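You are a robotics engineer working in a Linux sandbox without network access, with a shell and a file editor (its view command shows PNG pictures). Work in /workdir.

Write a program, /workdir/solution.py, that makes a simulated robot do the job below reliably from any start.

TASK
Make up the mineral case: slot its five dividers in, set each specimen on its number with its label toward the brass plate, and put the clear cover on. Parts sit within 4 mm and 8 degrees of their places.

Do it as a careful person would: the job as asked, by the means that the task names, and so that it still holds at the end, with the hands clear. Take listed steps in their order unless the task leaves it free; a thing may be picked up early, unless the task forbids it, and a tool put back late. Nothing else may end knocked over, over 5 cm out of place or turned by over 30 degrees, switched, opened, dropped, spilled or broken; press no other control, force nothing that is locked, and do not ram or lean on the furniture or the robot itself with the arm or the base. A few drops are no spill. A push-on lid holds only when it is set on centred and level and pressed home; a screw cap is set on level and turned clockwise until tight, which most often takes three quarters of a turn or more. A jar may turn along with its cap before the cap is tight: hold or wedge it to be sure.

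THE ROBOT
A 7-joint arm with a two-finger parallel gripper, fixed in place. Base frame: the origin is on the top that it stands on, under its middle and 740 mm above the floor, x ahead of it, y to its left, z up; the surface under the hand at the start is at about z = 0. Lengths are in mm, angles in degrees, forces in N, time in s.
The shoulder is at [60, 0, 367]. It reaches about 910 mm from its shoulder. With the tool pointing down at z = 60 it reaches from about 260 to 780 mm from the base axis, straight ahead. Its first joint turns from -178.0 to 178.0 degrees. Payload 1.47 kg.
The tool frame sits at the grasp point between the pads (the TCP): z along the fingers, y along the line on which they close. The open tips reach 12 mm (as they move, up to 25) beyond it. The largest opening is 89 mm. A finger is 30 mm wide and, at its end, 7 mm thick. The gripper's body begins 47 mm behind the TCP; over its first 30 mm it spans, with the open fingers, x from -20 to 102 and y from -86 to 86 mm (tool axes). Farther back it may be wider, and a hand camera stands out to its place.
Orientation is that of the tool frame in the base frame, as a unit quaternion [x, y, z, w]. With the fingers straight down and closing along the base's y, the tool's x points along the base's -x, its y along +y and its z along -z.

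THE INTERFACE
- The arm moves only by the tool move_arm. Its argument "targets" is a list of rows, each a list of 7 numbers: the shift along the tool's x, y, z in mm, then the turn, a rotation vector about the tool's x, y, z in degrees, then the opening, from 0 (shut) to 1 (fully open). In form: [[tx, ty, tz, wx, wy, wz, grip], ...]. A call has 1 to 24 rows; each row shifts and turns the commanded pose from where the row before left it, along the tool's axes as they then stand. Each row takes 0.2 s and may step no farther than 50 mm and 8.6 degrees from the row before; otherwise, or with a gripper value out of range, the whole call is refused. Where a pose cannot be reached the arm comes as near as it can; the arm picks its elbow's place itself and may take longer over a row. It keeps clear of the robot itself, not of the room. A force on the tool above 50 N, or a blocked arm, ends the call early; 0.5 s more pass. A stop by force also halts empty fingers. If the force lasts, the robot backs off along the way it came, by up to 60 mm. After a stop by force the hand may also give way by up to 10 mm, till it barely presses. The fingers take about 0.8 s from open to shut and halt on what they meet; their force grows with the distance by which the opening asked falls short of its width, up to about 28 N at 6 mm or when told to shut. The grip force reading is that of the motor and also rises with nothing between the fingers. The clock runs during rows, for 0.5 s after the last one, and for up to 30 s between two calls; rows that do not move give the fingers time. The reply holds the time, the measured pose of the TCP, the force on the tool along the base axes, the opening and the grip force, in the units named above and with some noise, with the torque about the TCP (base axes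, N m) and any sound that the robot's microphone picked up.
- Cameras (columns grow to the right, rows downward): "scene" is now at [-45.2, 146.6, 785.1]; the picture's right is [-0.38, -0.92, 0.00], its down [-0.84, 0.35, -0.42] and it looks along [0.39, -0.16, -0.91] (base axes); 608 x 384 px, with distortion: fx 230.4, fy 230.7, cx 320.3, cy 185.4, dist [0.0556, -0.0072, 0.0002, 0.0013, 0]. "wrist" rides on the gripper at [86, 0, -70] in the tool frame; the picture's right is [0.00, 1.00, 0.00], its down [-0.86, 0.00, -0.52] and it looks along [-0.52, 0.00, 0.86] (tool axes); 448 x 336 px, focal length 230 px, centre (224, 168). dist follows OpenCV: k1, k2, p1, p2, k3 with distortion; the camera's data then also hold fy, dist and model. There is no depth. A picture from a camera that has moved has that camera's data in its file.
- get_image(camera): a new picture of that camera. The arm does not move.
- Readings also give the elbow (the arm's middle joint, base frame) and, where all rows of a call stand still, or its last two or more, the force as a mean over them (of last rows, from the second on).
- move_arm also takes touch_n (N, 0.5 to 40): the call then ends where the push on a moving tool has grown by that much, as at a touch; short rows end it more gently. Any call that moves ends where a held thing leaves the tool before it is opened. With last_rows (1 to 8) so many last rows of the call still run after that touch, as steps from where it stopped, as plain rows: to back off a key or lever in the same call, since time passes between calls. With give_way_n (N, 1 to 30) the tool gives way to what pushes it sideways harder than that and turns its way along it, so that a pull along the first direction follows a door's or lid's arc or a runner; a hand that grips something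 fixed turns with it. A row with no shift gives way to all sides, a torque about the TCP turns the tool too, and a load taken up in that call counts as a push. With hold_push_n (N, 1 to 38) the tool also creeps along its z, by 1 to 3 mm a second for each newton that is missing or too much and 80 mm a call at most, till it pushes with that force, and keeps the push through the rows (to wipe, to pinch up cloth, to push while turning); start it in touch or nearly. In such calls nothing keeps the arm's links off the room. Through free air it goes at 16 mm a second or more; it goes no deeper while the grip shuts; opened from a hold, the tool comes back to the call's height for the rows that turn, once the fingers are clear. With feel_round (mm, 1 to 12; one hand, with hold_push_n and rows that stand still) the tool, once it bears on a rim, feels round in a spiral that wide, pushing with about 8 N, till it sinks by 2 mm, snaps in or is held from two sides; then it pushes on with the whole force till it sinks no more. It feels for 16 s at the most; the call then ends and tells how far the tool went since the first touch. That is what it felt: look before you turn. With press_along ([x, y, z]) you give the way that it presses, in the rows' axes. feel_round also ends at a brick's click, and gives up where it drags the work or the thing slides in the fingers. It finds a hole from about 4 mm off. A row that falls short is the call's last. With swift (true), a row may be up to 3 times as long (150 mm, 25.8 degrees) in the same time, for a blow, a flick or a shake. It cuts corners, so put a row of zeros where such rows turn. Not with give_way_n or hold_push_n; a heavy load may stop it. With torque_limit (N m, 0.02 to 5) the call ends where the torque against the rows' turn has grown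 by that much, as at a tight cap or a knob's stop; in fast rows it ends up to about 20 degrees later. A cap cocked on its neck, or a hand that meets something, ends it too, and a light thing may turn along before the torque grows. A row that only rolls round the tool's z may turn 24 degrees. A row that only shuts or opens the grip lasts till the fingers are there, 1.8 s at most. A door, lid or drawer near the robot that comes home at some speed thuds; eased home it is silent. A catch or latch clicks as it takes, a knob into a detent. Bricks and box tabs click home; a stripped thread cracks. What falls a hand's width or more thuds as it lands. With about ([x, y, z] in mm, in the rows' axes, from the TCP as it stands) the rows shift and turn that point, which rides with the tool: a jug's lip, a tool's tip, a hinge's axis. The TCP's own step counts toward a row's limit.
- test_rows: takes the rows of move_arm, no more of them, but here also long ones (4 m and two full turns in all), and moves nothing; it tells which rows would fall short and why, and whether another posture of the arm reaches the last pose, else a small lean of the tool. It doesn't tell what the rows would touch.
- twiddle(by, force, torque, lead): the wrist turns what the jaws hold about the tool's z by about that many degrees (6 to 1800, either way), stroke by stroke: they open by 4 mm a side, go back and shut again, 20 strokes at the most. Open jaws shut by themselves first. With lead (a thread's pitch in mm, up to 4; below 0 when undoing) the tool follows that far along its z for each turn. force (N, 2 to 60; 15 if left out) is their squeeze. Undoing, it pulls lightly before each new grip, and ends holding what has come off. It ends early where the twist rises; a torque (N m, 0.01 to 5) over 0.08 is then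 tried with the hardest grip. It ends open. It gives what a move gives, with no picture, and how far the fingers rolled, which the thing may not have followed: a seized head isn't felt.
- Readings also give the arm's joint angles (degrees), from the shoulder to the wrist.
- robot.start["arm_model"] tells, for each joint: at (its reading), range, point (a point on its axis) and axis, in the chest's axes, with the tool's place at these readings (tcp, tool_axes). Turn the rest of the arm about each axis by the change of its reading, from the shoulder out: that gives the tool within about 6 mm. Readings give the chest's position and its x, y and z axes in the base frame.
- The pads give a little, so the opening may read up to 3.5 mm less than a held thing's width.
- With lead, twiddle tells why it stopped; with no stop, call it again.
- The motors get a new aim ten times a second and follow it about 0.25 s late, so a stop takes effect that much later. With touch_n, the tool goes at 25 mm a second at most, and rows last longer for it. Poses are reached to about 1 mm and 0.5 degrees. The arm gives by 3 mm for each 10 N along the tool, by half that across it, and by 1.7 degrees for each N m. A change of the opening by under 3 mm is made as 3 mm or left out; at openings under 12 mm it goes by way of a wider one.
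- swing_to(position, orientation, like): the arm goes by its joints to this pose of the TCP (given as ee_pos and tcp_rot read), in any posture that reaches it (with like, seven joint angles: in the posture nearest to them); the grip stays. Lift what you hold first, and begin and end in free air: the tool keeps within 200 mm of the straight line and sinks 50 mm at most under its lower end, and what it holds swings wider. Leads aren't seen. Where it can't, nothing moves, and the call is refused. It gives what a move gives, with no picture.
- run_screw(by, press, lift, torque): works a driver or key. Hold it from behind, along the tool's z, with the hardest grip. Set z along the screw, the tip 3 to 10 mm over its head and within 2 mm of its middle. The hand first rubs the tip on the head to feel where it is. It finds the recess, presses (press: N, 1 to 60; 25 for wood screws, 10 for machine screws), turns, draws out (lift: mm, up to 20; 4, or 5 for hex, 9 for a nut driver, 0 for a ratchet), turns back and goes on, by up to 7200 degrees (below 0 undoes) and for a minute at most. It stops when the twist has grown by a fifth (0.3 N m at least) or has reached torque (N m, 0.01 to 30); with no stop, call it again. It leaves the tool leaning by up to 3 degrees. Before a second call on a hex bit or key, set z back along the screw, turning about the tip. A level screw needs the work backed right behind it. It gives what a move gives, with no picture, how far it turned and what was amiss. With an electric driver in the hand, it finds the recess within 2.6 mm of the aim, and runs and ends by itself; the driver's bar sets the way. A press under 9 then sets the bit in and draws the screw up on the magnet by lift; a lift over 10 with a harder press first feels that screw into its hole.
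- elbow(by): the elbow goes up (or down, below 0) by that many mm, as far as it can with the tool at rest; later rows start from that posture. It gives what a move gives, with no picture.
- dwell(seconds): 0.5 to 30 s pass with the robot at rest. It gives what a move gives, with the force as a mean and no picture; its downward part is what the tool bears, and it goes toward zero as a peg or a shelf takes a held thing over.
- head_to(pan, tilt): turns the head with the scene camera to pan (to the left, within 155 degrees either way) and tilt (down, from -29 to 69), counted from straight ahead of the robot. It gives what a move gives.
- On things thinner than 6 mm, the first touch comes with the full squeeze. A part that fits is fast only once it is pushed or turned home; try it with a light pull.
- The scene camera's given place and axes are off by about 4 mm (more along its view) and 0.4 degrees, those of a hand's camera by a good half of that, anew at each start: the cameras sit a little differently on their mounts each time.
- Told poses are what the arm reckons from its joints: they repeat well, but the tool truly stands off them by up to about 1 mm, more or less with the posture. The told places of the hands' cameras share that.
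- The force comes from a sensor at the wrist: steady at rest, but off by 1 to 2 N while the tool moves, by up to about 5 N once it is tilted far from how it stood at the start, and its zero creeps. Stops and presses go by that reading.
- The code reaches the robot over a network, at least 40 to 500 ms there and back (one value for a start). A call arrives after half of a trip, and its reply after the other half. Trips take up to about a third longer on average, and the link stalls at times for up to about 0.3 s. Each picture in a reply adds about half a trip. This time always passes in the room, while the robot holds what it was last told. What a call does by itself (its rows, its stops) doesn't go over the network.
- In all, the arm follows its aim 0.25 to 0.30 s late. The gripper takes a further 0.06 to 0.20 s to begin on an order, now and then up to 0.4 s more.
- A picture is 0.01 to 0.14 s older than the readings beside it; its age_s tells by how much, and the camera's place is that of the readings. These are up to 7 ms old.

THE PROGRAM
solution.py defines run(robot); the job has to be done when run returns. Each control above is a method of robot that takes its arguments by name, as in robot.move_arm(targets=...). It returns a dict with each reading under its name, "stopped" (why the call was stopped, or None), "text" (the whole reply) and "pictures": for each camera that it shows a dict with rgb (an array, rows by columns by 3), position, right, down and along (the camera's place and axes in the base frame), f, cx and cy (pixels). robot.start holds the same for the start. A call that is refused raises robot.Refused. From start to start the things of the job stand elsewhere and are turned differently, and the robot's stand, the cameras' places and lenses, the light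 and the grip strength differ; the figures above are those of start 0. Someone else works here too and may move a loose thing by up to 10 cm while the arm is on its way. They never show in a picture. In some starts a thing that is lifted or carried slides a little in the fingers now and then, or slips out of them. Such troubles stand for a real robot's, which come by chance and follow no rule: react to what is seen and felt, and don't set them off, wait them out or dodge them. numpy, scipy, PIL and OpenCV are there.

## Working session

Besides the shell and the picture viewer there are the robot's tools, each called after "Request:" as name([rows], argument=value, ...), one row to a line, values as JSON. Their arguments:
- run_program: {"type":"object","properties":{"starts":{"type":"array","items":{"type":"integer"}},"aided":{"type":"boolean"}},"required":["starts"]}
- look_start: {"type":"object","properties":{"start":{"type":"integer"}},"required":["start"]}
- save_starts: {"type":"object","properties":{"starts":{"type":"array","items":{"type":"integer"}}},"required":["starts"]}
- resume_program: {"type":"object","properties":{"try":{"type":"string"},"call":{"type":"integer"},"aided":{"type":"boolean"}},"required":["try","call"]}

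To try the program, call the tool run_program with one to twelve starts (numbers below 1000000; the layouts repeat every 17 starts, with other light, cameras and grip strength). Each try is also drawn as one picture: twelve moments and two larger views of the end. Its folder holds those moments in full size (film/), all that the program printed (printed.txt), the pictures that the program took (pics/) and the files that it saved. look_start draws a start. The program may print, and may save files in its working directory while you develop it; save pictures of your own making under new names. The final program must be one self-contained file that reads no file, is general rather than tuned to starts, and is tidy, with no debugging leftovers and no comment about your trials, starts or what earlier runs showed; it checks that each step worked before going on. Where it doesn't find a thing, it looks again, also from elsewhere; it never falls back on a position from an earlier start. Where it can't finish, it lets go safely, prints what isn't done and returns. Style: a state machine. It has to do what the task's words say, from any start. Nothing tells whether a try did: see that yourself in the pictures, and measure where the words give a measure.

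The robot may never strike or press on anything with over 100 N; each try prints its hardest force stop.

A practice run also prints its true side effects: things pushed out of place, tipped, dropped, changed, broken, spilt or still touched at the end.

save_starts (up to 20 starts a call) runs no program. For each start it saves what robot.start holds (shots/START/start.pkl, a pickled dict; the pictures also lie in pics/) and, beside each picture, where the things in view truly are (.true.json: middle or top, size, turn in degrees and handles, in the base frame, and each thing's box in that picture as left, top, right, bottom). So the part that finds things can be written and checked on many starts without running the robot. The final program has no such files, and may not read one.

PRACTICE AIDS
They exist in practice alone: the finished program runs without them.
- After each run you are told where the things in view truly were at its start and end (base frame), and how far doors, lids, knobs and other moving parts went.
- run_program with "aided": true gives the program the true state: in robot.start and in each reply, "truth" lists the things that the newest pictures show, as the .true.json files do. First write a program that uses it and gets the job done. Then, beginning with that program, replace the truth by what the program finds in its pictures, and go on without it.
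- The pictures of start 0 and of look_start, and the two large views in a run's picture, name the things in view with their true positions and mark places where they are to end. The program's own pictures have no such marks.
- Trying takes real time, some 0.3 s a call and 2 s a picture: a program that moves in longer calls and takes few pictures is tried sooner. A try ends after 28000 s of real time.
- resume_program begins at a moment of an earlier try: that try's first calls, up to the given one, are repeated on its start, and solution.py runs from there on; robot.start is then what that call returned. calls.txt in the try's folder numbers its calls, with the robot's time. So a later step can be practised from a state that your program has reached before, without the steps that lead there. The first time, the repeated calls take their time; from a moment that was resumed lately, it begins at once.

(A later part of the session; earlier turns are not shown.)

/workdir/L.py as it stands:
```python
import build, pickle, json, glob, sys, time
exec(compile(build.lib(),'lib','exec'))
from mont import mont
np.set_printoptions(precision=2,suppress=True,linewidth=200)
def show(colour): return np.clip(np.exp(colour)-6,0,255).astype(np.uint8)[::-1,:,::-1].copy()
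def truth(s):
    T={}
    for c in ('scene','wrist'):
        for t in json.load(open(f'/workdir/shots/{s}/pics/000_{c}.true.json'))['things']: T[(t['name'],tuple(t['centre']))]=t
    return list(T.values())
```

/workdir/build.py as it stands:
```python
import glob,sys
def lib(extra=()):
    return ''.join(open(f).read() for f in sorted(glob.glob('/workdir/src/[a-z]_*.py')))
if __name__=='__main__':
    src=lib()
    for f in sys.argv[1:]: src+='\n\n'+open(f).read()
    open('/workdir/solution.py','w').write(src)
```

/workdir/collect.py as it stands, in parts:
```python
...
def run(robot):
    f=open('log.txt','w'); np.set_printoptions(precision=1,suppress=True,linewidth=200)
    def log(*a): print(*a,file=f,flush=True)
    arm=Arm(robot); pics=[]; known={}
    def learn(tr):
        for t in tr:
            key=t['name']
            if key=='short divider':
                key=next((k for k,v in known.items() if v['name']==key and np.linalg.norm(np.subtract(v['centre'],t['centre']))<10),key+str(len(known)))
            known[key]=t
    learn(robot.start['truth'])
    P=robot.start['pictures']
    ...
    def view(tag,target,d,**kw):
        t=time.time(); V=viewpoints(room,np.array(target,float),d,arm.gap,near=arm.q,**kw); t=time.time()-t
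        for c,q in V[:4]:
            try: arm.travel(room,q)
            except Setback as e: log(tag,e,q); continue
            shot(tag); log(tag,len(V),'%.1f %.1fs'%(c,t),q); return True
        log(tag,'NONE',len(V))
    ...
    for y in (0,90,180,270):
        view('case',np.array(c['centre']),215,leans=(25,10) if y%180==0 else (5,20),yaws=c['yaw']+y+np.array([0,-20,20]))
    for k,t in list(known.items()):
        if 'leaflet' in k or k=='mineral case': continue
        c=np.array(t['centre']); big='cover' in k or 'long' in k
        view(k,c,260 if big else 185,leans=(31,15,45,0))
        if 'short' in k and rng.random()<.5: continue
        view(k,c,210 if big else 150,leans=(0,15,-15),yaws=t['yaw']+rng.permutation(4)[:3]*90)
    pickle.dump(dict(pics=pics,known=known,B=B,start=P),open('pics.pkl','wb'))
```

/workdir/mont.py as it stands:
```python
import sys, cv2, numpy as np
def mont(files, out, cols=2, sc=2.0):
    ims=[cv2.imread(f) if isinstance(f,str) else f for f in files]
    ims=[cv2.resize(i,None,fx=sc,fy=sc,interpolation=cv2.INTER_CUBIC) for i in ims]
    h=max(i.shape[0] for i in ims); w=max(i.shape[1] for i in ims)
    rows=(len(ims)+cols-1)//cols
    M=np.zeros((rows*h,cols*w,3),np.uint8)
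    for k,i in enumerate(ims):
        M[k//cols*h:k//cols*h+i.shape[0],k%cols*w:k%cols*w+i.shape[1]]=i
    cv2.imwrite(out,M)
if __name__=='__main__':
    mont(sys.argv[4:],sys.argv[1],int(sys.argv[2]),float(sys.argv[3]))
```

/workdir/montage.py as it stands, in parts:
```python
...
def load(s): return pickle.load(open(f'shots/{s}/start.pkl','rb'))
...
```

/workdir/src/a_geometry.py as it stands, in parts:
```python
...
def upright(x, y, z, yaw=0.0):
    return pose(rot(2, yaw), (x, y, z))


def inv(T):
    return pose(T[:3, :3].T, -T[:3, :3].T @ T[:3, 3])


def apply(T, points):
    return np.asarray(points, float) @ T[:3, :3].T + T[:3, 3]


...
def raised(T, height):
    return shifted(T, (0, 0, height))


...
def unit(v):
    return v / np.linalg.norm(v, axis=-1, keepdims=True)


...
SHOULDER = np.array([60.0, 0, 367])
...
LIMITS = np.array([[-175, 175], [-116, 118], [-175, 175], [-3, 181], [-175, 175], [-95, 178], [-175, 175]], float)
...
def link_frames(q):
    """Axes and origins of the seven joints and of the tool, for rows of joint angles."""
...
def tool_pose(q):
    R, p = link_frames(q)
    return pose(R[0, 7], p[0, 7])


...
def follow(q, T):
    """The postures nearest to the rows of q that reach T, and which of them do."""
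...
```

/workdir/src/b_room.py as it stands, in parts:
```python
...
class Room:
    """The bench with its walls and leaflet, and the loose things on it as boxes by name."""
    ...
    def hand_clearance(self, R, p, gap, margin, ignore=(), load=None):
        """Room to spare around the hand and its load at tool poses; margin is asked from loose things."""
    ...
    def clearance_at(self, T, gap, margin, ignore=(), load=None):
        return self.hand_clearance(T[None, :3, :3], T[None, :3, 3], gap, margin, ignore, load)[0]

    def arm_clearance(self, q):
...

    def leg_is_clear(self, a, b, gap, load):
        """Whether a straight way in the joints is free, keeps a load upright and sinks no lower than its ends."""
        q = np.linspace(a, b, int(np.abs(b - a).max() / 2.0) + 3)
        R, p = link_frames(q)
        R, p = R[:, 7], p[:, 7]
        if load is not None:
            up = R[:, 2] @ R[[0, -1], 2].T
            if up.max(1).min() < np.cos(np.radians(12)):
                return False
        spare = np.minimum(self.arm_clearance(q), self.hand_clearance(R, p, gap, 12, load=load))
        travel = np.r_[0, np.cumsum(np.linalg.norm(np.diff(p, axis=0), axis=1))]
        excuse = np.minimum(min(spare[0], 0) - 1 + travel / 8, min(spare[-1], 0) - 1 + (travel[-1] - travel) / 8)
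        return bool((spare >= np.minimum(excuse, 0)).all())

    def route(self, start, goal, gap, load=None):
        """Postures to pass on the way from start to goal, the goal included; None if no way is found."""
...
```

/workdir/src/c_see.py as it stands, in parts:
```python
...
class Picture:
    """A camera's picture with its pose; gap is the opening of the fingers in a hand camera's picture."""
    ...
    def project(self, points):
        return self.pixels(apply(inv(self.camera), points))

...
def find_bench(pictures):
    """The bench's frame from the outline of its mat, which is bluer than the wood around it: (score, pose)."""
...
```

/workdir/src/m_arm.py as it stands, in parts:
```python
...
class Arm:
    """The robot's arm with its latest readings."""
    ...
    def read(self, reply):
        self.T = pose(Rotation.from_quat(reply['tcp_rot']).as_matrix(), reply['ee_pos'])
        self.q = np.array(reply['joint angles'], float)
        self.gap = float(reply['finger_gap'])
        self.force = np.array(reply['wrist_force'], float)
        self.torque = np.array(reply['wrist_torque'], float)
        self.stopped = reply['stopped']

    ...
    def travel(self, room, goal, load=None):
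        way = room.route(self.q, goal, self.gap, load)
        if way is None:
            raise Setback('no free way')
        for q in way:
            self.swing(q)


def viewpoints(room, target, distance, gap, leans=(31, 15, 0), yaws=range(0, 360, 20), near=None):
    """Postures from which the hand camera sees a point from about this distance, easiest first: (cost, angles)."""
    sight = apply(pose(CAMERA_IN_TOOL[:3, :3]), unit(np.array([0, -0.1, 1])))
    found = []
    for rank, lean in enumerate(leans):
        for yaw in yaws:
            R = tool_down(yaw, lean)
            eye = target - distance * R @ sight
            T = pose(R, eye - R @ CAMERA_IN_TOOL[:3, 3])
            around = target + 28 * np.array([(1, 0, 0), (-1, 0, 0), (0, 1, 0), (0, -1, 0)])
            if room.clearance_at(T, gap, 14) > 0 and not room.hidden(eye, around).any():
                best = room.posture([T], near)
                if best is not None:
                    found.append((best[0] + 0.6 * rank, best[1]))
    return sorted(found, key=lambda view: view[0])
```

View /workdir/view/a.png

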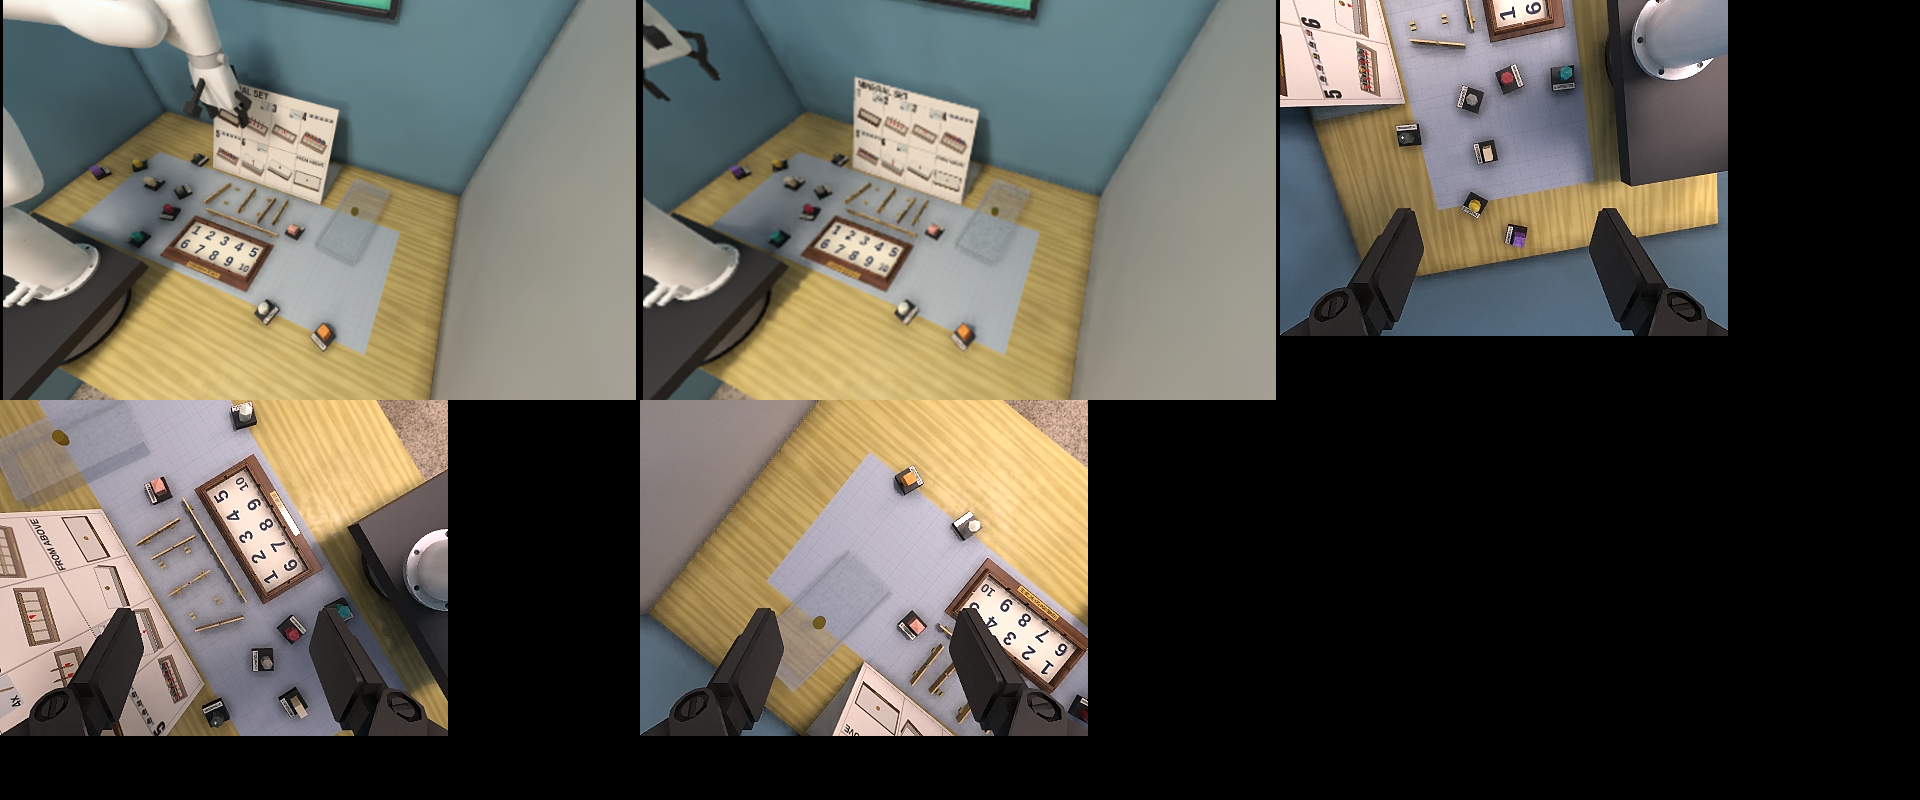

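```bash
cd /workdir; cat > devwrap.py <<'E'
import pickle as _pickle, time as _time
_LOG=open('log.txt','w'); np.set_printoptions(precision=1,suppress=True,linewidth=220)
def log(*a): print(*a,file=_LOG,flush=True)
class _Spy:
    def __init__(s,r): s.r=r; s.start=r.start; s.Refused=r.Refused; s.rec=[('start',{},r.start)]; s.n=0; s.f=open('trace.txt','w')
    def __getattr__(s,name):
        def call(**kw):
            try: o=getattr(s.r,name)(**kw)
            except s.Refused as e:
                print('   REFUSED',name,e,file=s.f,flush=True); raise
            s.n+=1; s.rec.append((name,kw,o))
            if 'ee_pos' in o: print(s.n,name,o['t'],o['ee_pos'],'q',np.round(o['joint angles']).astype(int).tolist(),'F',o['wrist_force'],o['wrist_torque'],'gap',o['finger_gap'],o['grasp_force'],(o['stopped'] or '')[:90],[l for l in o['text'].split('\n') if 'sound' in l or 'hear' in l] or '',file=s.f,flush=True)
            else: print(s.n,name,o['text'][:200],file=s.f,flush=True)
            return o
        return call
_run=run
def run(robot):
    global SPY
    SPY=_Spy(robot)
    try: _run(SPY)
    finally: _pickle.dump(SPY.rec,open('rec.pkl','wb'))
E
cat > x.py <<'E'
def run(robot):
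    arm=Arm(robot); D=_pickle.load(open('/workdir/runs/009_start35/pics.pkl','rb')); room=Room(D['B'])
    for q in ([44.8,-24.6,14.2,137.4,-21.7,82.,123.],[15.,4.,25.3,107.4,-11.7,98.4,162.]):
        q=np.array(q); log(room.route(arm.q,q,89))
        try: arm.travel(room,q)
        except Setback as e: log(e)
        R,p=link_frames(arm.q); log(arm.q,apply(inv(D['B']),p[0,[3,4,6,7]]).round().tolist(),room.arm_clearance(arm.q),robot.rec[-1][2]['text'])
        robot.get_image(camera='scene')
E
python3 build.py x.py devwrap.py
```

```text
(no output)
```

Request:
resume_program(try="runs/009_start35", call=1)

```text
start 35: the program ran to its end; ended at 9 s after 6 calls; force stops 0; side effects: none; picture: runs/010_start35/film.png
truly, at the start (base frame, mm): mineral case middle [257.0, -208.0, 2.0], turned -89.0 degrees; short divider middle [420.0, -83.0, 2.0], turned -15.0 degrees; short divider middle [432.0, -183.0, 2.0], turned 1.0 degrees; short divider middle [424.0, -261.0, 2.0], turned -2.0 degrees; short divider middle [435.0, -303.0, 2.0], turned 1.0 degrees; long divider middle [355.0, -215.0, 2.0], turned -89.0 degrees; talc specimen middle [168.0, -421.0, 11.0], turned -14.0 degrees; gypsum specimen middle [371.0, 131.0, 11.0], turned 92.0 degrees; calcite specimen middle [173.0, -570.0, 10.0], turned -110.0 degrees; fluorite specimen middle [341.0, 322.0, 10.0], turned 69.0 degrees; apatite specimen middle [200.0, 17.0, 11.0], turned 176.0 degrees; feldspar specimen middle [393.0, -376.0, 11.0], turned 83.0 degrees; quartz specimen middle [382.0, 25.0, 12.0], turned 62.0 degrees; topaz specimen middle [416.0, 238.0, 12.0], turned 140.0 degrees; corundum specimen middle [300.0, 1.0, 11.0], turned -78.0 degrees; diamond specimen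 middle [517.0, 71.0, 9.0], turned -5.0 degrees
truly, at the end (base frame, mm): mineral case middle [257.0, -208.0, 2.0], turned -89.0 degrees; short divider middle [420.0, -83.0, 2.0], turned -15.0 degrees; short divider middle [432.0, -183.0, 2.0], turned 1.0 degrees; short divider middle [424.0, -261.0, 2.0], turned -2.0 degrees; short divider middle [435.0, -303.0, 2.0], turned 1.0 degrees; long divider middle [355.0, -215.0, 2.0], turned -89.0 degrees; talc specimen middle [168.0, -421.0, 11.0], turned -14.0 degrees; gypsum specimen middle [371.0, 131.0, 11.0], turned 92.0 degrees; calcite specimen middle [173.0, -570.0, 10.0], turned -110.0 degrees; fluorite specimen middle [341.0, 322.0, 10.0], turned 69.0 degrees; apatite specimen middle [200.0, 17.0, 11.0], turned 176.0 degrees; feldspar specimen middle [393.0, -376.0, 11.0], turned 83.0 degrees; quartz specimen middle [382.0, 25.0, 12.0], turned 62.0 degrees; topaz specimen middle [416.0, 238.0, 12.0], turned 140.0 degrees; corundum specimen middle [300.0, 1.0, 11.0], turned -78.0 degrees; diamond specimen middle [517.0, 71.0, 9.0], turned -5.0 degrees
```

```bash
cd /workdir; d=$(ls -d runs/* | tail -1); echo $d; cat $d/log.txt $d/trace.txt
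```

```text
runs/010_start35
[array([-111.8,  -57.8,   66.9,  119.9,   51.3,   91. ,  121.1]), array([-50. , -26.6,  58.7, 107.9,  11.1,  86.3, 129.8]), array([ 42.2, -12. ,  14.3, 121.8, -24.8,  84.8, 121.5]), array([ 44.8, -24.6,  14.2, 137.4, -21.7,  82. , 123. ])]
swing stopped: the arm was blocked; the commanded pose is now the measured one
[ 34.1 -12.8  19.  120.7 -22.2  84.9 121.8] [[-221.0, -303.0, 671.0], [-497.0, -89.0, 635.0], [-514.0, -24.0, 532.0], [-449.0, 9.0, 401.0]] [-14.5] t: 8.0
ee_pos: [349.5, 232.9, 394.2]
tcp_rot: [0.816, -0.52, 0.218, 0.128]
wrist_force: [0.2, -0.1, -0.4]
wrist_torque: [-0.01, 0.0, -0.02]
finger_gap: 88.9
grasp_force: 0.1
joint angles: [34.1, -12.8, 19.0, 120.7, -22.2, 84.9, 121.8]
elbow: [36.9, 4.9, 664.0]
the wrist leant on something, up to 16 N
chest position: [-0.0, -0.3, 367.0]
chest axes: [[1.0, 0.0, 0.0], [0.0, 1.0, 0.0001], [0.0, -0.0001, 1.0]]
stops so far: 1
stopped: the arm was blocked; the commanded pose is now the measured one
[array([ 15. ,   4. ,  25.3, 107.4, -11.7,  98.4, 162. ])]
swing stopped: the arm was blocked; the commanded pose is now the measured one
[ 33.9 -12.6  19.1 120.5 -22.1  85.3 122.8] [[-222.0, -302.0, 671.0], [-497.0, -88.0, 635.0], [-514.0, -23.0, 532.0], [-448.0, 9.0, 401.0]] [-14.6] t: 9.2
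ee_pos: [349.2, 232.1, 394.3]
tcp_rot: [0.81, -0.528, 0.218, 0.129]
wrist_force: [-0.2, 0.4, -0.2]
wrist_torque: [-0.06, -0.04, 0.0]
finger_gap: 88.9
grasp_force: 0.1
joint angles: [33.9, -12.6, 19.1, 120.5, -22.1, 85.3, 122.8]
elbow: [37.1, 6.0, 663.9]
the wrist leant on something, up to 27 N
chest position: [-0.0, -0.3, 367.0]
chest axes: [[1.0, 0.0, 0.0], [0.0, 1.0, 0.0001], [0.0, -0.0001, 1.0]]
stops so far: 2
stopped: the arm was blocked; the commanded pose is now the measured one
1 swing_to 3.4 [460.7, -124.3, 350.0] q [-111, -58, 67, 120, 52, 91, 121] F [0.2, 0.0, 0.0] [0.0, 0.01, -0.01] gap 88.9 0.0  
2 swing_to 5.4 [451.1, 125.9, 453.4] q [-50, -26, 59, 108, 11, 86, 130] F [-0.1, 0.2, 0.1] [-0.02, -0.01, -0.01] gap 88.9 0.1  
3 swing_to 8.0 [349.5, 232.9, 394.2] q [34, -13, 19, 121, -22, 85, 122] F [0.2, -0.1, -0.4] [-0.01, 0.0, -0.02] gap 88.9 0.1 the arm was blocked; the commanded pose is now the measured one 
4 get_image taken
5 swing_to 9.2 [349.2, 232.1, 394.3] q [34, -13, 19, 120, -22, 85, 123] F [-0.2, 0.4, -0.2] [-0.06, -0.04, 0.0] gap 88.9 0.1 the arm was blocked; the commanded pose is now the measured one 
6 get_image taken
```

```bash
cd /workdir; python3 - <<'E'
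s=open('src/b_room.py').read()
i=s.index('    def leg_is_clear')
s=s[:i]+'''    def way_is_clear(self, way, gap, load):
        """Whether the straight legs in the joints between these postures are free and keep a load upright.

        Only near the two ends may the arm be as close to things as it is there.
        """
        legs = [np.linspace(a, b, int(np.abs(b - a).max() / 2.0) + 3) for a, b in zip(way, way[1:])]
        q = np.concatenate(legs)
        R, p = (frames[:, 7] for frames in link_frames(q))
        if load is not None and (R[:, 2] @ R[[0, -1], 2].T).max(1).min() < np.cos(np.radians(12)):
            return False
        for leg in np.split(p, np.cumsum([len(leg) for leg in legs])[:-1]):
            astray = np.linalg.norm(leg - np.linspace(leg[0], leg[-1], len(leg)), axis=1).max()
            if astray > 150 or leg[:, 2].min() < min(leg[0, 2], leg[-1, 2]) - 35:
                return False
        travel = np.r_[0, np.cumsum(np.linalg.norm(np.diff(p, axis=0), axis=1))]

        def enough(spare, wanted):
            leaving = min(spare[0], wanted) - 1.5 + travel / 8
            arriving = min(spare[-1], wanted) - 1.5 + (travel[-1] - travel) / 8
            return (spare >= np.minimum(np.minimum(leaving, arriving), wanted)).all()

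        return enough(self.arm_clearance(q), 10) and enough(self.hand_clearance(R, p, gap, 8, load=load), 6)

    def route(self, start, goal, gap, load=None):
        """Postures to pass on the way from start to goal, the goal included; None if no way is found."""
        if self.way_is_clear([start, goal], gap, load):
            return [goal]
        A, B = tool_pose(start), tool_pose(goal)
        rng = np.random.default_rng(0)
        patterns = ((0.5,), (0.0,), (1.0,), (0.3, 0.7), (0.0, 1.0), (0.0, 0.5, 1.0), (0.2, 0.4, 0.6, 0.8))
        for trial in range(420):
            spread, way = 20 + 0.7 * trial, [start]
            for share in patterns[trial % len(patterns)]:
                q = start + share * (goal - start)
                T = tool_pose(q)
                if load is not None:
                    up = T[:3, :3] @ (A[2, :3] + share * (B[2, :3] - A[2, :3]))
                    T[:3, :3] = Rotation.align_vectors([(0, 0, 1)], [up])[0].as_matrix() @ T[:3, :3]
                place = A[:3, 3] + share * (B[:3, 3] - A[:3, 3])
                to_middle = apply(self.bench, (0, -40, 0))[:2] - place[:2]
                outward = unit(place[:2] - SHOULDER[:2]) * max(0, 340 - np.linalg.norm(place[:2] - SHOULDER[:2]))
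                pull = rng.random() * np.clip(outward + 0.5 * rng.random() * to_middle, -2 * spread, 2 * spread)
                T[:3, 3] = place + np.r_[pull + rng.normal(0, spread / 4, 2), rng.random() * spread]
                q, reached = follow(q + rng.normal(0, spread / 12, 7), T)
                if not reached[0] or (q < LIMITS[:, 0] + 3).any() or (q > LIMITS[:, 1] - 3).any():
                    break
                way.append(q[0])
            else:
                if self.way_is_clear(way + [goal], gap, load):
                    return way[1:] + [goal]
        return None
'''
open('src/b_room.py','w').write(s)
s=open('src/m_arm.py').read()
s=s.replace("room.clearance_at(T, gap, 14) > 0","room.clearance_at(T, gap, 10) > 6")
open('src/m_arm.py','w').write(s)
s=open('collect.py').read()
s=s.replace("    f=open('log.txt','w'); np.set_printoptions(precision=1,suppress=True,linewidth=200)\n    def log(*a): print(*a,file=f,flush=True)\n","")
s=s.replace("    pickle.dump(dict(","""    if 'case cover' not in known:
        for d,l in ((330,(31,20)),(270,(10,0))): view('coverguess',apply(B,(370,130,50)),d,leans=l)
    pickle.dump(dict(""")
open('collect.py','w').write(s)
E
cat > t1.py <<'E'
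from L import *
n=0
for s in sorted(int(d.split('/')[1]) for d in glob.glob('shots/*')):
    d=pickle.load(open(f'shots/{s}/start.pkl','rb'))
    sc,B=find_bench([Picture(d['pictures']['scene']),Picture(d['pictures']['wrist'],gap=89)]); room=Room(B)
    q=np.array(d['joint angles']); q=follow(q,raised(tool_pose(q),max(0,320-d['ee_pos'][2])))[0][0]; out=[]
    for u in (-340,0,340):
        V=viewpoints(room,apply(B,(u,-10,0)),470,89,leans=(31,20,42,10),near=q); t=time.time()
        w=room.route(q,V[0][1],89); out.append((len(V),w and len(w),round(time.time()-t,2))); q=V[0][1]
    if any(o[1]!=1 for o in out): print(s,out)
D=pickle.load(open('runs/009_start35/pics.pkl','rb'))
ims=[]
for p in D['pics']:
    if 'specimen' in p['tag']:
        P=Picture(p['pic']); uv=P.project(np.array(D['known'][p['tag']]['centre'])).astype(int)
        ims.append(p['pic']['rgb'][uv[1]-60:uv[1]+60,uv[0]-60:uv[0]+60,::-1])
mont(ims,'view/a.png',6,2.6)
E
python3 t1.py
```

```text
9 [(19, 2, 0.0), (66, 1, 0.0), (63, 1, 0.0)]
13 [(61, 2, 0.18), (71, 1, 0.0), (46, 1, 0.0)]
14 [(65, 2, 0.46), (69, 1, 0.0), (61, 1, 0.0)]
15 [(46, 2, 0.13), (69, 1, 0.0), (63, 1, 0.0)]
18 [(63, 3, 0.01), (72, 1, 0.0), (49, 1, 0.0)]
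22 [(61, 2, 0.16), (71, 1, 0.0), (47, 1, 0.0)]
24 [(49, 2, 0.18), (72, 1, 0.0), (63, 1, 0.0)]
31 [(65, 3, 0.01), (69, 1, 0.0), (61, 1, 0.0)]
1701 [(62, 2, 0.0), (71, 1, 0.0), (49, 1, 0.0)]
```

View /workdir/view/a.png

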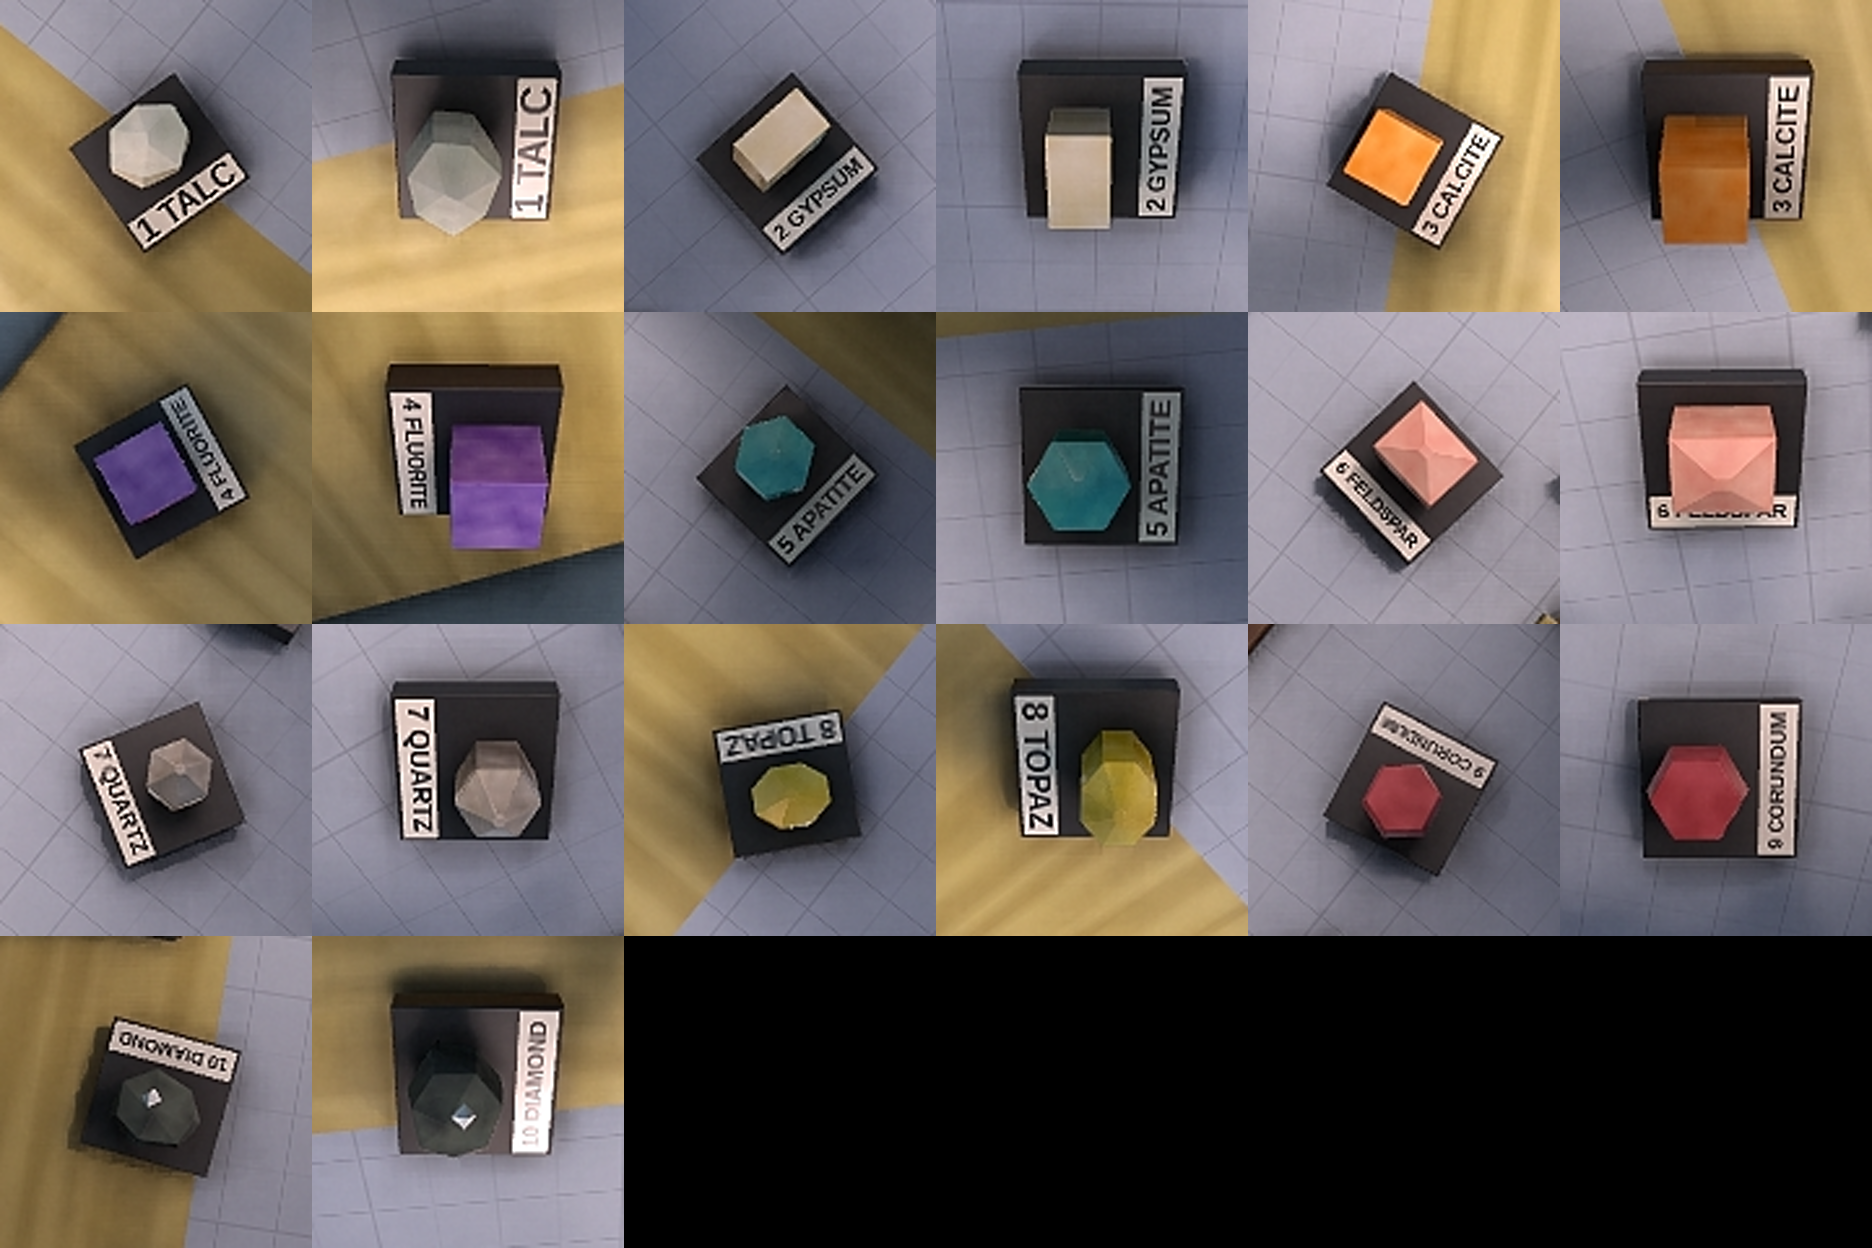

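```bash
cd /workdir; python3 - <<'E'
s=open('collect.py').read()
s=s.replace("    if 'case cover' not in known:","""        if 'specimen' in k and c[0]>330 and rng.random()<.5:
            for y in (0,90): view('side '+k,c,165,leans=(-42,-32),yaws=t['yaw']+y+np.array([0,180]))
    if 'case cover' not in known:""")
open('collect.py','w').write(s)
E
python3 build.py collect.py devwrap.py
```

```text
(no output)
```

Request:
run_program(starts=[34,36,37,38,39,40,41,42], aided=true)

```text
start 34: the program ran to its end; ended at 106 s after 84 calls; force stops 0; side effects: none; picture: runs/011_start34/film.png
truly, at the start (base frame, mm): mineral case middle [224.0, 26.0, 9.0], turned -93.0 degrees; short divider middle [413.0, 94.0, 9.0], turned 0.0 degrees; short divider middle [408.0, 66.0, 9.0], turned -2.0 degrees; short divider middle [414.0, -2.0, 9.0], turned -8.0 degrees; short divider middle [406.0, -115.0, 9.0], turned -3.0 degrees; long divider middle [335.0, 4.0, 9.0], turned -90.0 degrees; gypsum specimen middle [320.0, 374.0, 18.0], turned 73.0 degrees; fluorite specimen middle [81.0, 297.0, 17.0], turned -156.0 degrees; apatite specimen middle [360.0, 178.0, 18.0], turned 149.0 degrees; feldspar specimen middle [385.0, -179.0, 18.0], turned 42.0 degrees; quartz specimen middle [168.0, 440.0, 19.0], turned -51.0 degrees; topaz specimen middle [296.0, 300.0, 19.0], turned -89.0 degrees; corundum specimen middle [403.0, 405.0, 18.0], turned 73.0 degrees; diamond specimen middle [493.0, 291.0, 17.0], turned -119.0 degrees; case cover middle [371.0, -326.0, 33.0], turned -2.0 degrees
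truly, at the end (base frame, mm): mineral case middle [224.0, 26.0, 9.0], turned -93.0 degrees; short divider middle [413.0, 94.0, 9.0], turned 0.0 degrees; short divider middle [408.0, 66.0, 9.0], turned -2.0 degrees; short divider middle [414.0, -2.0, 9.0], turned -8.0 degrees; short divider middle [406.0, -115.0, 9.0], turned -3.0 degrees; long divider middle [335.0, 4.0, 9.0], turned -90.0 degrees; talc specimen middle [119.0, -201.0, 18.0], turned 156.0 degrees; gypsum specimen middle [320.0, 374.0, 18.0], turned 73.0 degrees; calcite specimen middle [153.0, -393.0, 17.0], turned -49.0 degrees; fluorite specimen middle [81.0, 297.0, 17.0], turned -156.0 degrees; apatite specimen middle [360.0, 178.0, 18.0], turned 149.0 degrees; quartz specimen middle [168.0, 440.0, 19.0], turned -51.0 degrees; topaz specimen middle [296.0, 300.0, 19.0], turned -89.0 degrees; corundum specimen middle [403.0, 405.0, 18.0], turned 73.0 degrees; diamond specimen middle [493.0, 291.0, 17.0], turned -119.0 degrees; case cover middle [371.0, -326.0, 33.0], turned -2.0 degrees

start 36: the program ran to its end; ended at 123 s after 86 calls; force stops 0; side effects: none; picture: runs/011_start36/film.png
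truly, at the start (base frame, mm): mineral case middle [211.0, 354.0, 8.0], turned -86.0 degrees; short divider middle [390.0, 343.0, 8.0], turned 1.0 degrees; short divider middle [400.0, 399.0, 8.0], turned 7.0 degrees; short divider middle [403.0, 290.0, 8.0], turned -1.0 degrees; short divider middle [410.0, 202.0, 8.0], turned -4.0 degrees; long divider middle [309.0, 343.0, 8.0], turned -91.0 degrees; talc specimen middle [374.0, 143.0, 17.0], turned -90.0 degrees; gypsum specimen middle [503.0, 551.0, 17.0], turned -13.0 degrees; calcite specimen middle [253.0, -93.0, 16.0], turned 178.0 degrees; fluorite specimen middle [251.0, 544.0, 16.0], turned -149.0 degrees; apatite specimen middle [85.0, 740.0, 17.0], turned -131.0 degrees; feldspar specimen middle [171.0, 118.0, 17.0], turned -77.0 degrees; quartz specimen middle [233.0, 638.0, 18.0], turned -7.0 degrees; topaz specimen middle [326.0, 666.0, 18.0], turned -56.0 degrees; corundum specimen middle [187.0, 783.0, 17.0], turned -84.0 degrees; diamond specimen middle [407.0, 484.0, 16.0], turned -170.0 degrees
truly, at the end (base frame, mm): mineral case middle [211.0, 354.0, 8.0], turned -86.0 degrees; short divider middle [390.0, 343.0, 8.0], turned 1.0 degrees; short divider middle [400.0, 399.0, 8.0], turned 7.0 degrees; short divider middle [403.0, 290.0, 8.0], turned -1.0 degrees; short divider middle [410.0, 202.0, 8.0], turned -4.0 degrees; long divider middle [309.0, 343.0, 8.0], turned -91.0 degrees; talc specimen middle [374.0, 143.0, 17.0], turned -90.0 degrees; gypsum specimen middle [503.0, 551.0, 17.0], turned -13.0 degrees; calcite specimen middle [253.0, -93.0, 16.0], turned 178.0 degrees; fluorite specimen middle [296.0, 567.0, 16.0], turned -149.0 degrees; apatite specimen middle [85.0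, 740.0, 17.0], turned -131.0 degrees; feldspar specimen middle [171.0, 118.0, 17.0], turned -77.0 degrees; quartz specimen middle [233.0, 638.0, 18.0], turned -7.0 degrees; topaz specimen middle [326.0, 666.0, 18.0], turned -56.0 degrees; corundum specimen middle [187.0, 783.0, 17.0], turned -84.0 degrees; diamond specimen middle [407.0, 484.0, 16.0], turned -170.0 degrees

start 37: the program ran to its end; ended at 109 s after 86 calls; force stops 0; side effects: none; picture: runs/011_start37/film.png
truly, at the start (base frame, mm): mineral case middle [267.0, 138.0, 3.0], turned -101.0 degrees; short divider middle [433.0, 280.0, 3.0], turned -42.0 degrees; short divider middle [445.0, 91.0, 3.0], turned -14.0 degrees; short divider middle [481.0, 157.0, 3.0], turned -26.0 degrees; short divider middle [425.0, -63.0, 3.0], turned -13.0 degrees; long divider middle [367.0, 111.0, 3.0], turned -102.0 degrees; talc specimen middle [323.0, -94.0, 12.0], turned 119.0 degrees; gypsum specimen middle [507.0, 583.0, 12.0], turned 155.0 degrees; fluorite specimen middle [543.0, 292.0, 10.0], turned 113.0 degrees; apatite specimen middle [271.0, 384.0, 12.0], turned -4.0 degrees; feldspar specimen middle [249.0, -57.0, 12.0], turned -116.0 degrees; quartz specimen middle [165.0, 349.0, 13.0], turned -11.0 degrees; topaz specimen middle [349.0, 457.0, 12.0], turned 95.0 degrees; corundum specimen middle [522.0, 217.0, 11.0], turned 19.0 degrees; diamond specimen middle [492.0, 429.0, 10.0], turned 105.0 degrees; case cover middle [369.0, -297.0, 26.0], turned -113.0 degrees
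truly, at the end (base frame, mm): mineral case middle [267.0, 138.0, 3.0], turned -101.0 degrees; short divider middle [433.0, 280.0, 3.0], turned -42.0 degrees; short divider middle [445.0, 91.0, 3.0], turned -14.0 degrees; short divider middle [481.0, 157.0, 3.0], turned -26.0 degrees; short divider middle [425.0, -63.0, 3.0], turned -13.0 degrees; long divider middle [367.0, 111.0, 3.0], turned -102.0 degrees; talc specimen middle [323.0, -94.0, 12.0], turned 119.0 degrees; gypsum specimen middle [507.0, 583.0, 12.0], turned 155.0 degrees; calcite specimen middle [63.0, -151.0, 10.0], turned 78.0 degrees; fluorite specimen middle [543.0, 292.0, 10.0], turned 113.0 degrees; apatite specimen middle [271.0, 384.0, 12.0], turned -4.0 degrees; feldspar specimen middle [249.0, -57.0, 12.0], turned -116.0 degrees; quartz specimen middle [165.0, 349.0, 13.0], turned -11.0 degrees; topaz specimen middle [349.0, 457.0, 12.0], turned 95.0 degrees; corundum specimen middle [522.0, 217.0, 11.0], turned 19.0 degrees; diamond specimen middle [492.0, 429.0, 10.0], turned 105.0 degrees

start 38: the program ran to its end; ended at 156 s after 115 calls; force stops 0; side effects: none; picture: runs/011_start38/film.png
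truly, at the start (base frame, mm): mineral case middle [274.0, -149.0, 1.0], turned 176.0 degrees; short divider middle [466.0, -301.0, 1.0], turned -96.0 degrees; short divider middle [321.0, -372.0, 1.0], turned -95.0 degrees; short divider middle [288.0, -371.0, 1.0], turned -82.0 degrees; short divider middle [228.0, -371.0, 1.0], turned -82.0 degrees; long divider middle [307.0, -289.0, 1.0], turned -172.0 degrees; talc specimen middle [44.0, -184.0, 10.0], turned 30.0 degrees; gypsum specimen middle [455.0, -52.0, 10.0], turned 120.0 degrees; calcite specimen middle [-28.0, -260.0, 9.0], turned 58.0 degrees; fluorite specimen middle [633.0, -391.0, 9.0], turned -78.0 degrees; apatite specimen middle [513.0, 24.0, 10.0], turned -169.0 degrees; feldspar specimen middle [-187.0, -204.0, 10.0], turned 165.0 degrees; quartz specimen middle [713.0, -445.0, 11.0], turned 5.0 degrees; topaz specimen middle [530.0, -182.0, 11.0], turned -56.0 degrees; corundum specimen middle [547.0, -351.0, 10.0], turned -28.0 degrees; diamond specimen middle [737.0, -230.0, 9.0], turned -95.0 degrees
truly, at the end (base frame, mm): mineral case middle [274.0, -149.0, 1.0], turned 176.0 degrees; short divider middle [466.0, -301.0, 1.0], turned -96.0 degrees; short divider middle [321.0, -372.0, 1.0], turned -95.0 degrees; short divider middle [288.0, -371.0, 1.0], turned -82.0 degrees; short divider middle [228.0, -371.0, 1.0], turned -82.0 degrees; long divider middle [307.0, -289.0, 1.0], turned -172.0 degrees; talc specimen middle [44.0, -184.0, 10.0], turned 30.0 degrees; gypsum specimen middle [455.0, -52.0, 10.0], turned 120.0 degrees; calcite specimen middle [-28.0, -260.0, 9.0], turned 58.0 degrees; fluorite specimen middle [633.0, -391.0, 9.0], turned -78.0 degrees; apatite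 specimen middle [513.0, 24.0, 10.0], turned -169.0 degrees; quartz specimen middle [713.0, -445.0, 11.0], turned 5.0 degrees; topaz specimen middle [593.0, -157.0, 11.0], turned -54.0 degrees; corundum specimen middle [547.0, -351.0, 10.0], turned -28.0 degrees; diamond specimen middle [737.0, -230.0, 9.0], turned -95.0 degrees; case cover middle [44.0, -384.0, 25.0], turned -167.0 degrees

start 39: the program ran to its end; ended at 144 s after 103 calls; force stops 0; side effects: none; picture: runs/011_start39/film.png
truly, at the start (base frame, mm): mineral case middle [321.0, -166.0, 8.0], turned -45.0 degrees; short divider middle [433.0, 33.0, 8.0], turned 31.0 degrees; short divider middle [464.0, -18.0, 8.0], turned 31.0 degrees; short divider middle [495.0, -69.0, 8.0], turned 31.0 degrees; short divider middle [527.0, -120.0, 8.0], turned 31.0 degrees; long divider middle [413.0, -84.0, 8.0], turned -59.0 degrees; talc specimen middle [496.0, -501.0, 17.0], turned 147.0 degrees; gypsum specimen middle [214.0, 24.0, 17.0], turned 83.0 degrees; calcite specimen middle [575.0, -191.0, 16.0], turned -18.0 degrees; fluorite specimen middle [381.0, 258.0, 16.0], turned 44.0 degrees; apatite specimen middle [400.0, 65.0, 17.0], turned 128.0 degrees; feldspar specimen middle [377.0, -502.0, 17.0], turned 96.0 degrees; quartz specimen middle [363.0, 156.0, 18.0], turned -60.0 degrees; topaz specimen middle [157.0, -40.0, 18.0], turned -154.0 degrees; corundum specimen middle [297.0, 56.0, 17.0], turned -136.0 degrees; diamond specimen middle [183.0, 107.0, 16.0], turned 80.0 degrees
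truly, at the end (base frame, mm): mineral case middle [321.0, -166.0, 8.0], turned -45.0 degrees; short divider middle [433.0, 33.0, 8.0], turned 31.0 degrees; short divider middle [464.0, -18.0, 8.0], turned 31.0 degrees; short divider middle [495.0, -69.0, 8.0], turned 31.0 degrees; short divider middle [527.0, -120.0, 8.0], turned 31.0 degrees; long divider middle [413.0, -84.0, 8.0], turned -59.0 degrees; talc specimen middle [496.0, -501.0, 17.0], turned 147.0 degrees; gypsum specimen middle [214.0, 24.0, 17.0], turned 83.0 degrees; calcite specimen middle [575.0, -191.0, 16.0], turned -18.0 degrees; fluorite specimen middle [381.0, 258.0, 16.0], turned 44.0 degrees; apatite specimen middle [400.0, 65.0, 17.0], turned 128.0 degrees; feldspar specimen middle [377.0, -502.0, 17.0], turned 96.0 degrees; quartz specimen middle [363.0, 156.0, 18.0], turned -60.0 degrees; topaz specimen middle [157.0, -40.0, 18.0], turned -154.0 degrees; corundum specimen middle [297.0, 56.0, 17.0], turned -136.0 degrees; diamond specimen middle [183.0, 107.0, 16.0], turned 80.0 degrees

start 40: the program ran to its end; ended at 130 s after 91 calls; force stops 0; side effects: none; picture: runs/011_start40/film.png
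truly, at the start (base frame, mm): mineral case middle [238.0, 83.0, 5.0], turned -89.0 degrees; short divider middle [396.0, 231.0, 4.0], turned 15.0 degrees; short divider middle [431.0, 86.0, 4.0], turned -6.0 degrees; short divider middle [416.0, 36.0, 4.0], turned 13.0 degrees; short divider middle [430.0, -55.0, 4.0], turned -10.0 degrees; long divider middle [343.0, 80.0, 4.0], turned -89.0 degrees; talc specimen middle [258.0, -140.0, 13.0], turned -112.0 degrees; gypsum specimen middle [354.0, 400.0, 14.0], turned 7.0 degrees; calcite specimen middle [238.0, -278.0, 12.0], turned -11.0 degrees; fluorite specimen middle [222.0, 458.0, 12.0], turned -97.0 degrees; apatite specimen middle [271.0, 343.0, 14.0], turned 145.0 degrees; quartz specimen middle [488.0, 451.0, 15.0], turned -10.0 degrees; topaz specimen middle [394.0, 304.0, 14.0], turned 144.0 degrees; corundum specimen middle [78.0, 236.0, 13.0], turned 79.0 degrees; diamond specimen middle [450.0, 538.0, 12.0], turned -172.0 degrees; case cover middle [402.0, -230.0, 28.0], turned -99.0 degrees
truly, at the end (base frame, mm): mineral case middle [238.0, 83.0, 5.0], turned -89.0 degrees; short divider middle [396.0, 231.0, 4.0], turned 15.0 degrees; short divider middle [431.0, 86.0, 4.0], turned -6.0 degrees; short divider middle [416.0, 36.0, 4.0], turned 13.0 degrees; short divider middle [430.0, -55.0, 4.0], turned -10.0 degrees; long divider middle [343.0, 80.0, 4.0], turned -89.0 degrees; talc specimen middle [258.0, -140.0, 13.0], turned -112.0 degrees; gypsum specimen middle [354.0, 400.0, 14.0], turned 7.0 degrees; calcite specimen middle [238.0, -278.0, 12.0], turned -11.0 degrees; fluorite specimen middle [222.0, 458.0, 12.0], turned -97.0 degrees; apatite specimen middle [271.0, 343.0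, 14.0], turned 145.0 degrees; feldspar specimen middle [91.0, -158.0, 14.0], turned -6.0 degrees; quartz specimen middle [488.0, 451.0, 15.0], turned -10.0 degrees; topaz specimen middle [394.0, 304.0, 14.0], turned 144.0 degrees; corundum specimen middle [78.0, 236.0, 13.0], turned 79.0 degrees; diamond specimen middle [450.0, 538.0, 12.0], turned -172.0 degrees

start 41: the program ran to its end; ended at 143 s after 108 calls; force stops 0; side effects: none; picture: runs/011_start41/film.png
truly, at the start (base frame, mm): mineral case middle [312.0, 36.0, 5.0], turned -145.0 degrees; short divider middle [513.0, -32.0, 5.0], turned -31.0 degrees; short divider middle [471.0, -96.0, 5.0], turned -41.0 degrees; short divider middle [361.0, -197.0, 5.0], turned -55.0 degrees; short divider middle [377.0, -144.0, 5.0], turned -67.0 degrees; long divider middle [489.0, 42.0, 5.0], turned -133.0 degrees; gypsum specimen middle [579.0, 36.0, 14.0], turned -103.0 degrees; fluorite specimen middle [461.0, 268.0, 13.0], turned -140.0 degrees; apatite specimen middle [637.0, 117.0, 14.0], turned -175.0 degrees; feldspar specimen middle [174.0, -110.0, 14.0], turned -13.0 degrees; quartz specimen middle [483.0, 355.0, 15.0], turned -28.0 degrees; topaz specimen middle [578.0, 269.0, 15.0], turned -74.0 degrees; corundum specimen middle [768.0, -73.0, 14.0], turned -115.0 degrees; diamond specimen middle [736.0, 161.0, 13.0], turned -24.0 degrees; case cover middle [226.0, -321.0, 29.0], turned -140.0 degrees
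truly, at the end (base frame, mm): mineral case middle [312.0, 36.0, 5.0], turned -145.0 degrees; short divider middle [513.0, -32.0, 5.0], turned -31.0 degrees; short divider middle [471.0, -96.0, 5.0], turned -41.0 degrees; short divider middle [361.0, -197.0, 5.0], turned -55.0 degrees; short divider middle [377.0, -144.0, 5.0], turned -67.0 degrees; long divider middle [489.0, 42.0, 5.0], turned -133.0 degrees; talc specimen middle [33.0, -204.0, 14.0], turned -163.0 degrees; gypsum specimen middle [579.0, 36.0, 14.0], turned -103.0 degrees; calcite specimen middle [-70.0, -189.0, 13.0], turned 168.0 degrees; fluorite specimen middle [461.0, 268.0, 13.0], turned -140.0 degrees; apatite specimen middle [637.0, 117.0, 14.0], turned -175.0 degrees; feldspar specimen middle [174.0, -110.0, 14.0], turned -13.0 degrees; quartz specimen middle [483.0, 355.0, 15.0], turned -28.0 degrees; topaz specimen middle [578.0, 269.0, 15.0], turned -74.0 degrees; corundum specimen middle [768.0, -73.0, 14.0], turned -115.0 degrees; diamond specimen middle [736.0, 161.0, 13.0], turned -24.0 degrees

start 42: the program ran to its end; ended at 183 s after 110 calls; force stops 1, the hardest at 50 N; side effects: none; picture: runs/011_start42/film.png
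truly, at the start (base frame, mm): mineral case middle [284.0, -132.0, 0.0], turned -169.0 degrees; short divider middle [531.0, -247.0, 0.0], turned -52.0 degrees; short divider middle [415.0, -307.0, 0.0], turned -48.0 degrees; short divider middle [300.0, -350.0, 0.0], turned -113.0 degrees; short divider middle [250.0, -331.0, 0.0], turned -83.0 degrees; long divider middle [346.0, -236.0, 0.0], turned -172.0 degrees; talc specimen middle [81.0, -215.0, 9.0], turned -169.0 degrees; gypsum specimen middle [727.0, -63.0, 9.0], turned 168.0 degrees; fluorite specimen middle [459.0, 72.0, 8.0], turned -150.0 degrees; apatite specimen middle [812.0, -191.0, 9.0], turned -156.0 degrees; quartz specimen middle [661.0, -166.0, 10.0], turned 168.0 degrees; topaz specimen middle [607.0, -347.0, 10.0], turned 106.0 degrees; corundum specimen middle [657.0, 41.0, 9.0], turned 15.0 degrees; diamond specimen middle [482.0, -161.0, 7.0], turned 125.0 degrees; case cover middle [64.0, -365.0, 24.0], turned -169.0 degrees; mineral leaflet middle [325.0, -512.0, 119.0], turned -173.0 degrees
truly, at the end (base frame, mm): mineral case middle [284.0, -132.0, 0.0], turned -169.0 degrees; short divider middle [531.0, -247.0, 0.0], turned -52.0 degrees; short divider middle [415.0, -307.0, 0.0], turned -48.0 degrees; short divider middle [300.0, -350.0, 0.0], turned -113.0 degrees; short divider middle [250.0, -331.0, 0.0], turned -83.0 degrees; long divider middle [346.0, -236.0, 0.0], turned -172.0 degrees; talc specimen middle [81.0, -215.0, 9.0], turned -169.0 degrees; gypsum specimen middle [727.0, -63.0, 9.0], turned 168.0 degrees; calcite specimen middle [-177.0, -116.0, 8.0], turned -175.0 degrees; fluorite specimen middle [459.0, 72.0, 8.0], turned -150.0 degrees; apatite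 specimen middle [812.0, -191.0, 9.0], turned -156.0 degrees; feldspar specimen middle [21.0, -148.0, 9.0], turned 134.0 degrees; quartz specimen middle [661.0, -166.0, 10.0], turned 168.0 degrees; topaz specimen middle [607.0, -347.0, 10.0], turned 106.0 degrees; corundum specimen middle [657.0, 41.0, 9.0], turned 15.0 degrees; diamond specimen middle [482.0, -161.0, 7.0], turned 125.0 degrees
```

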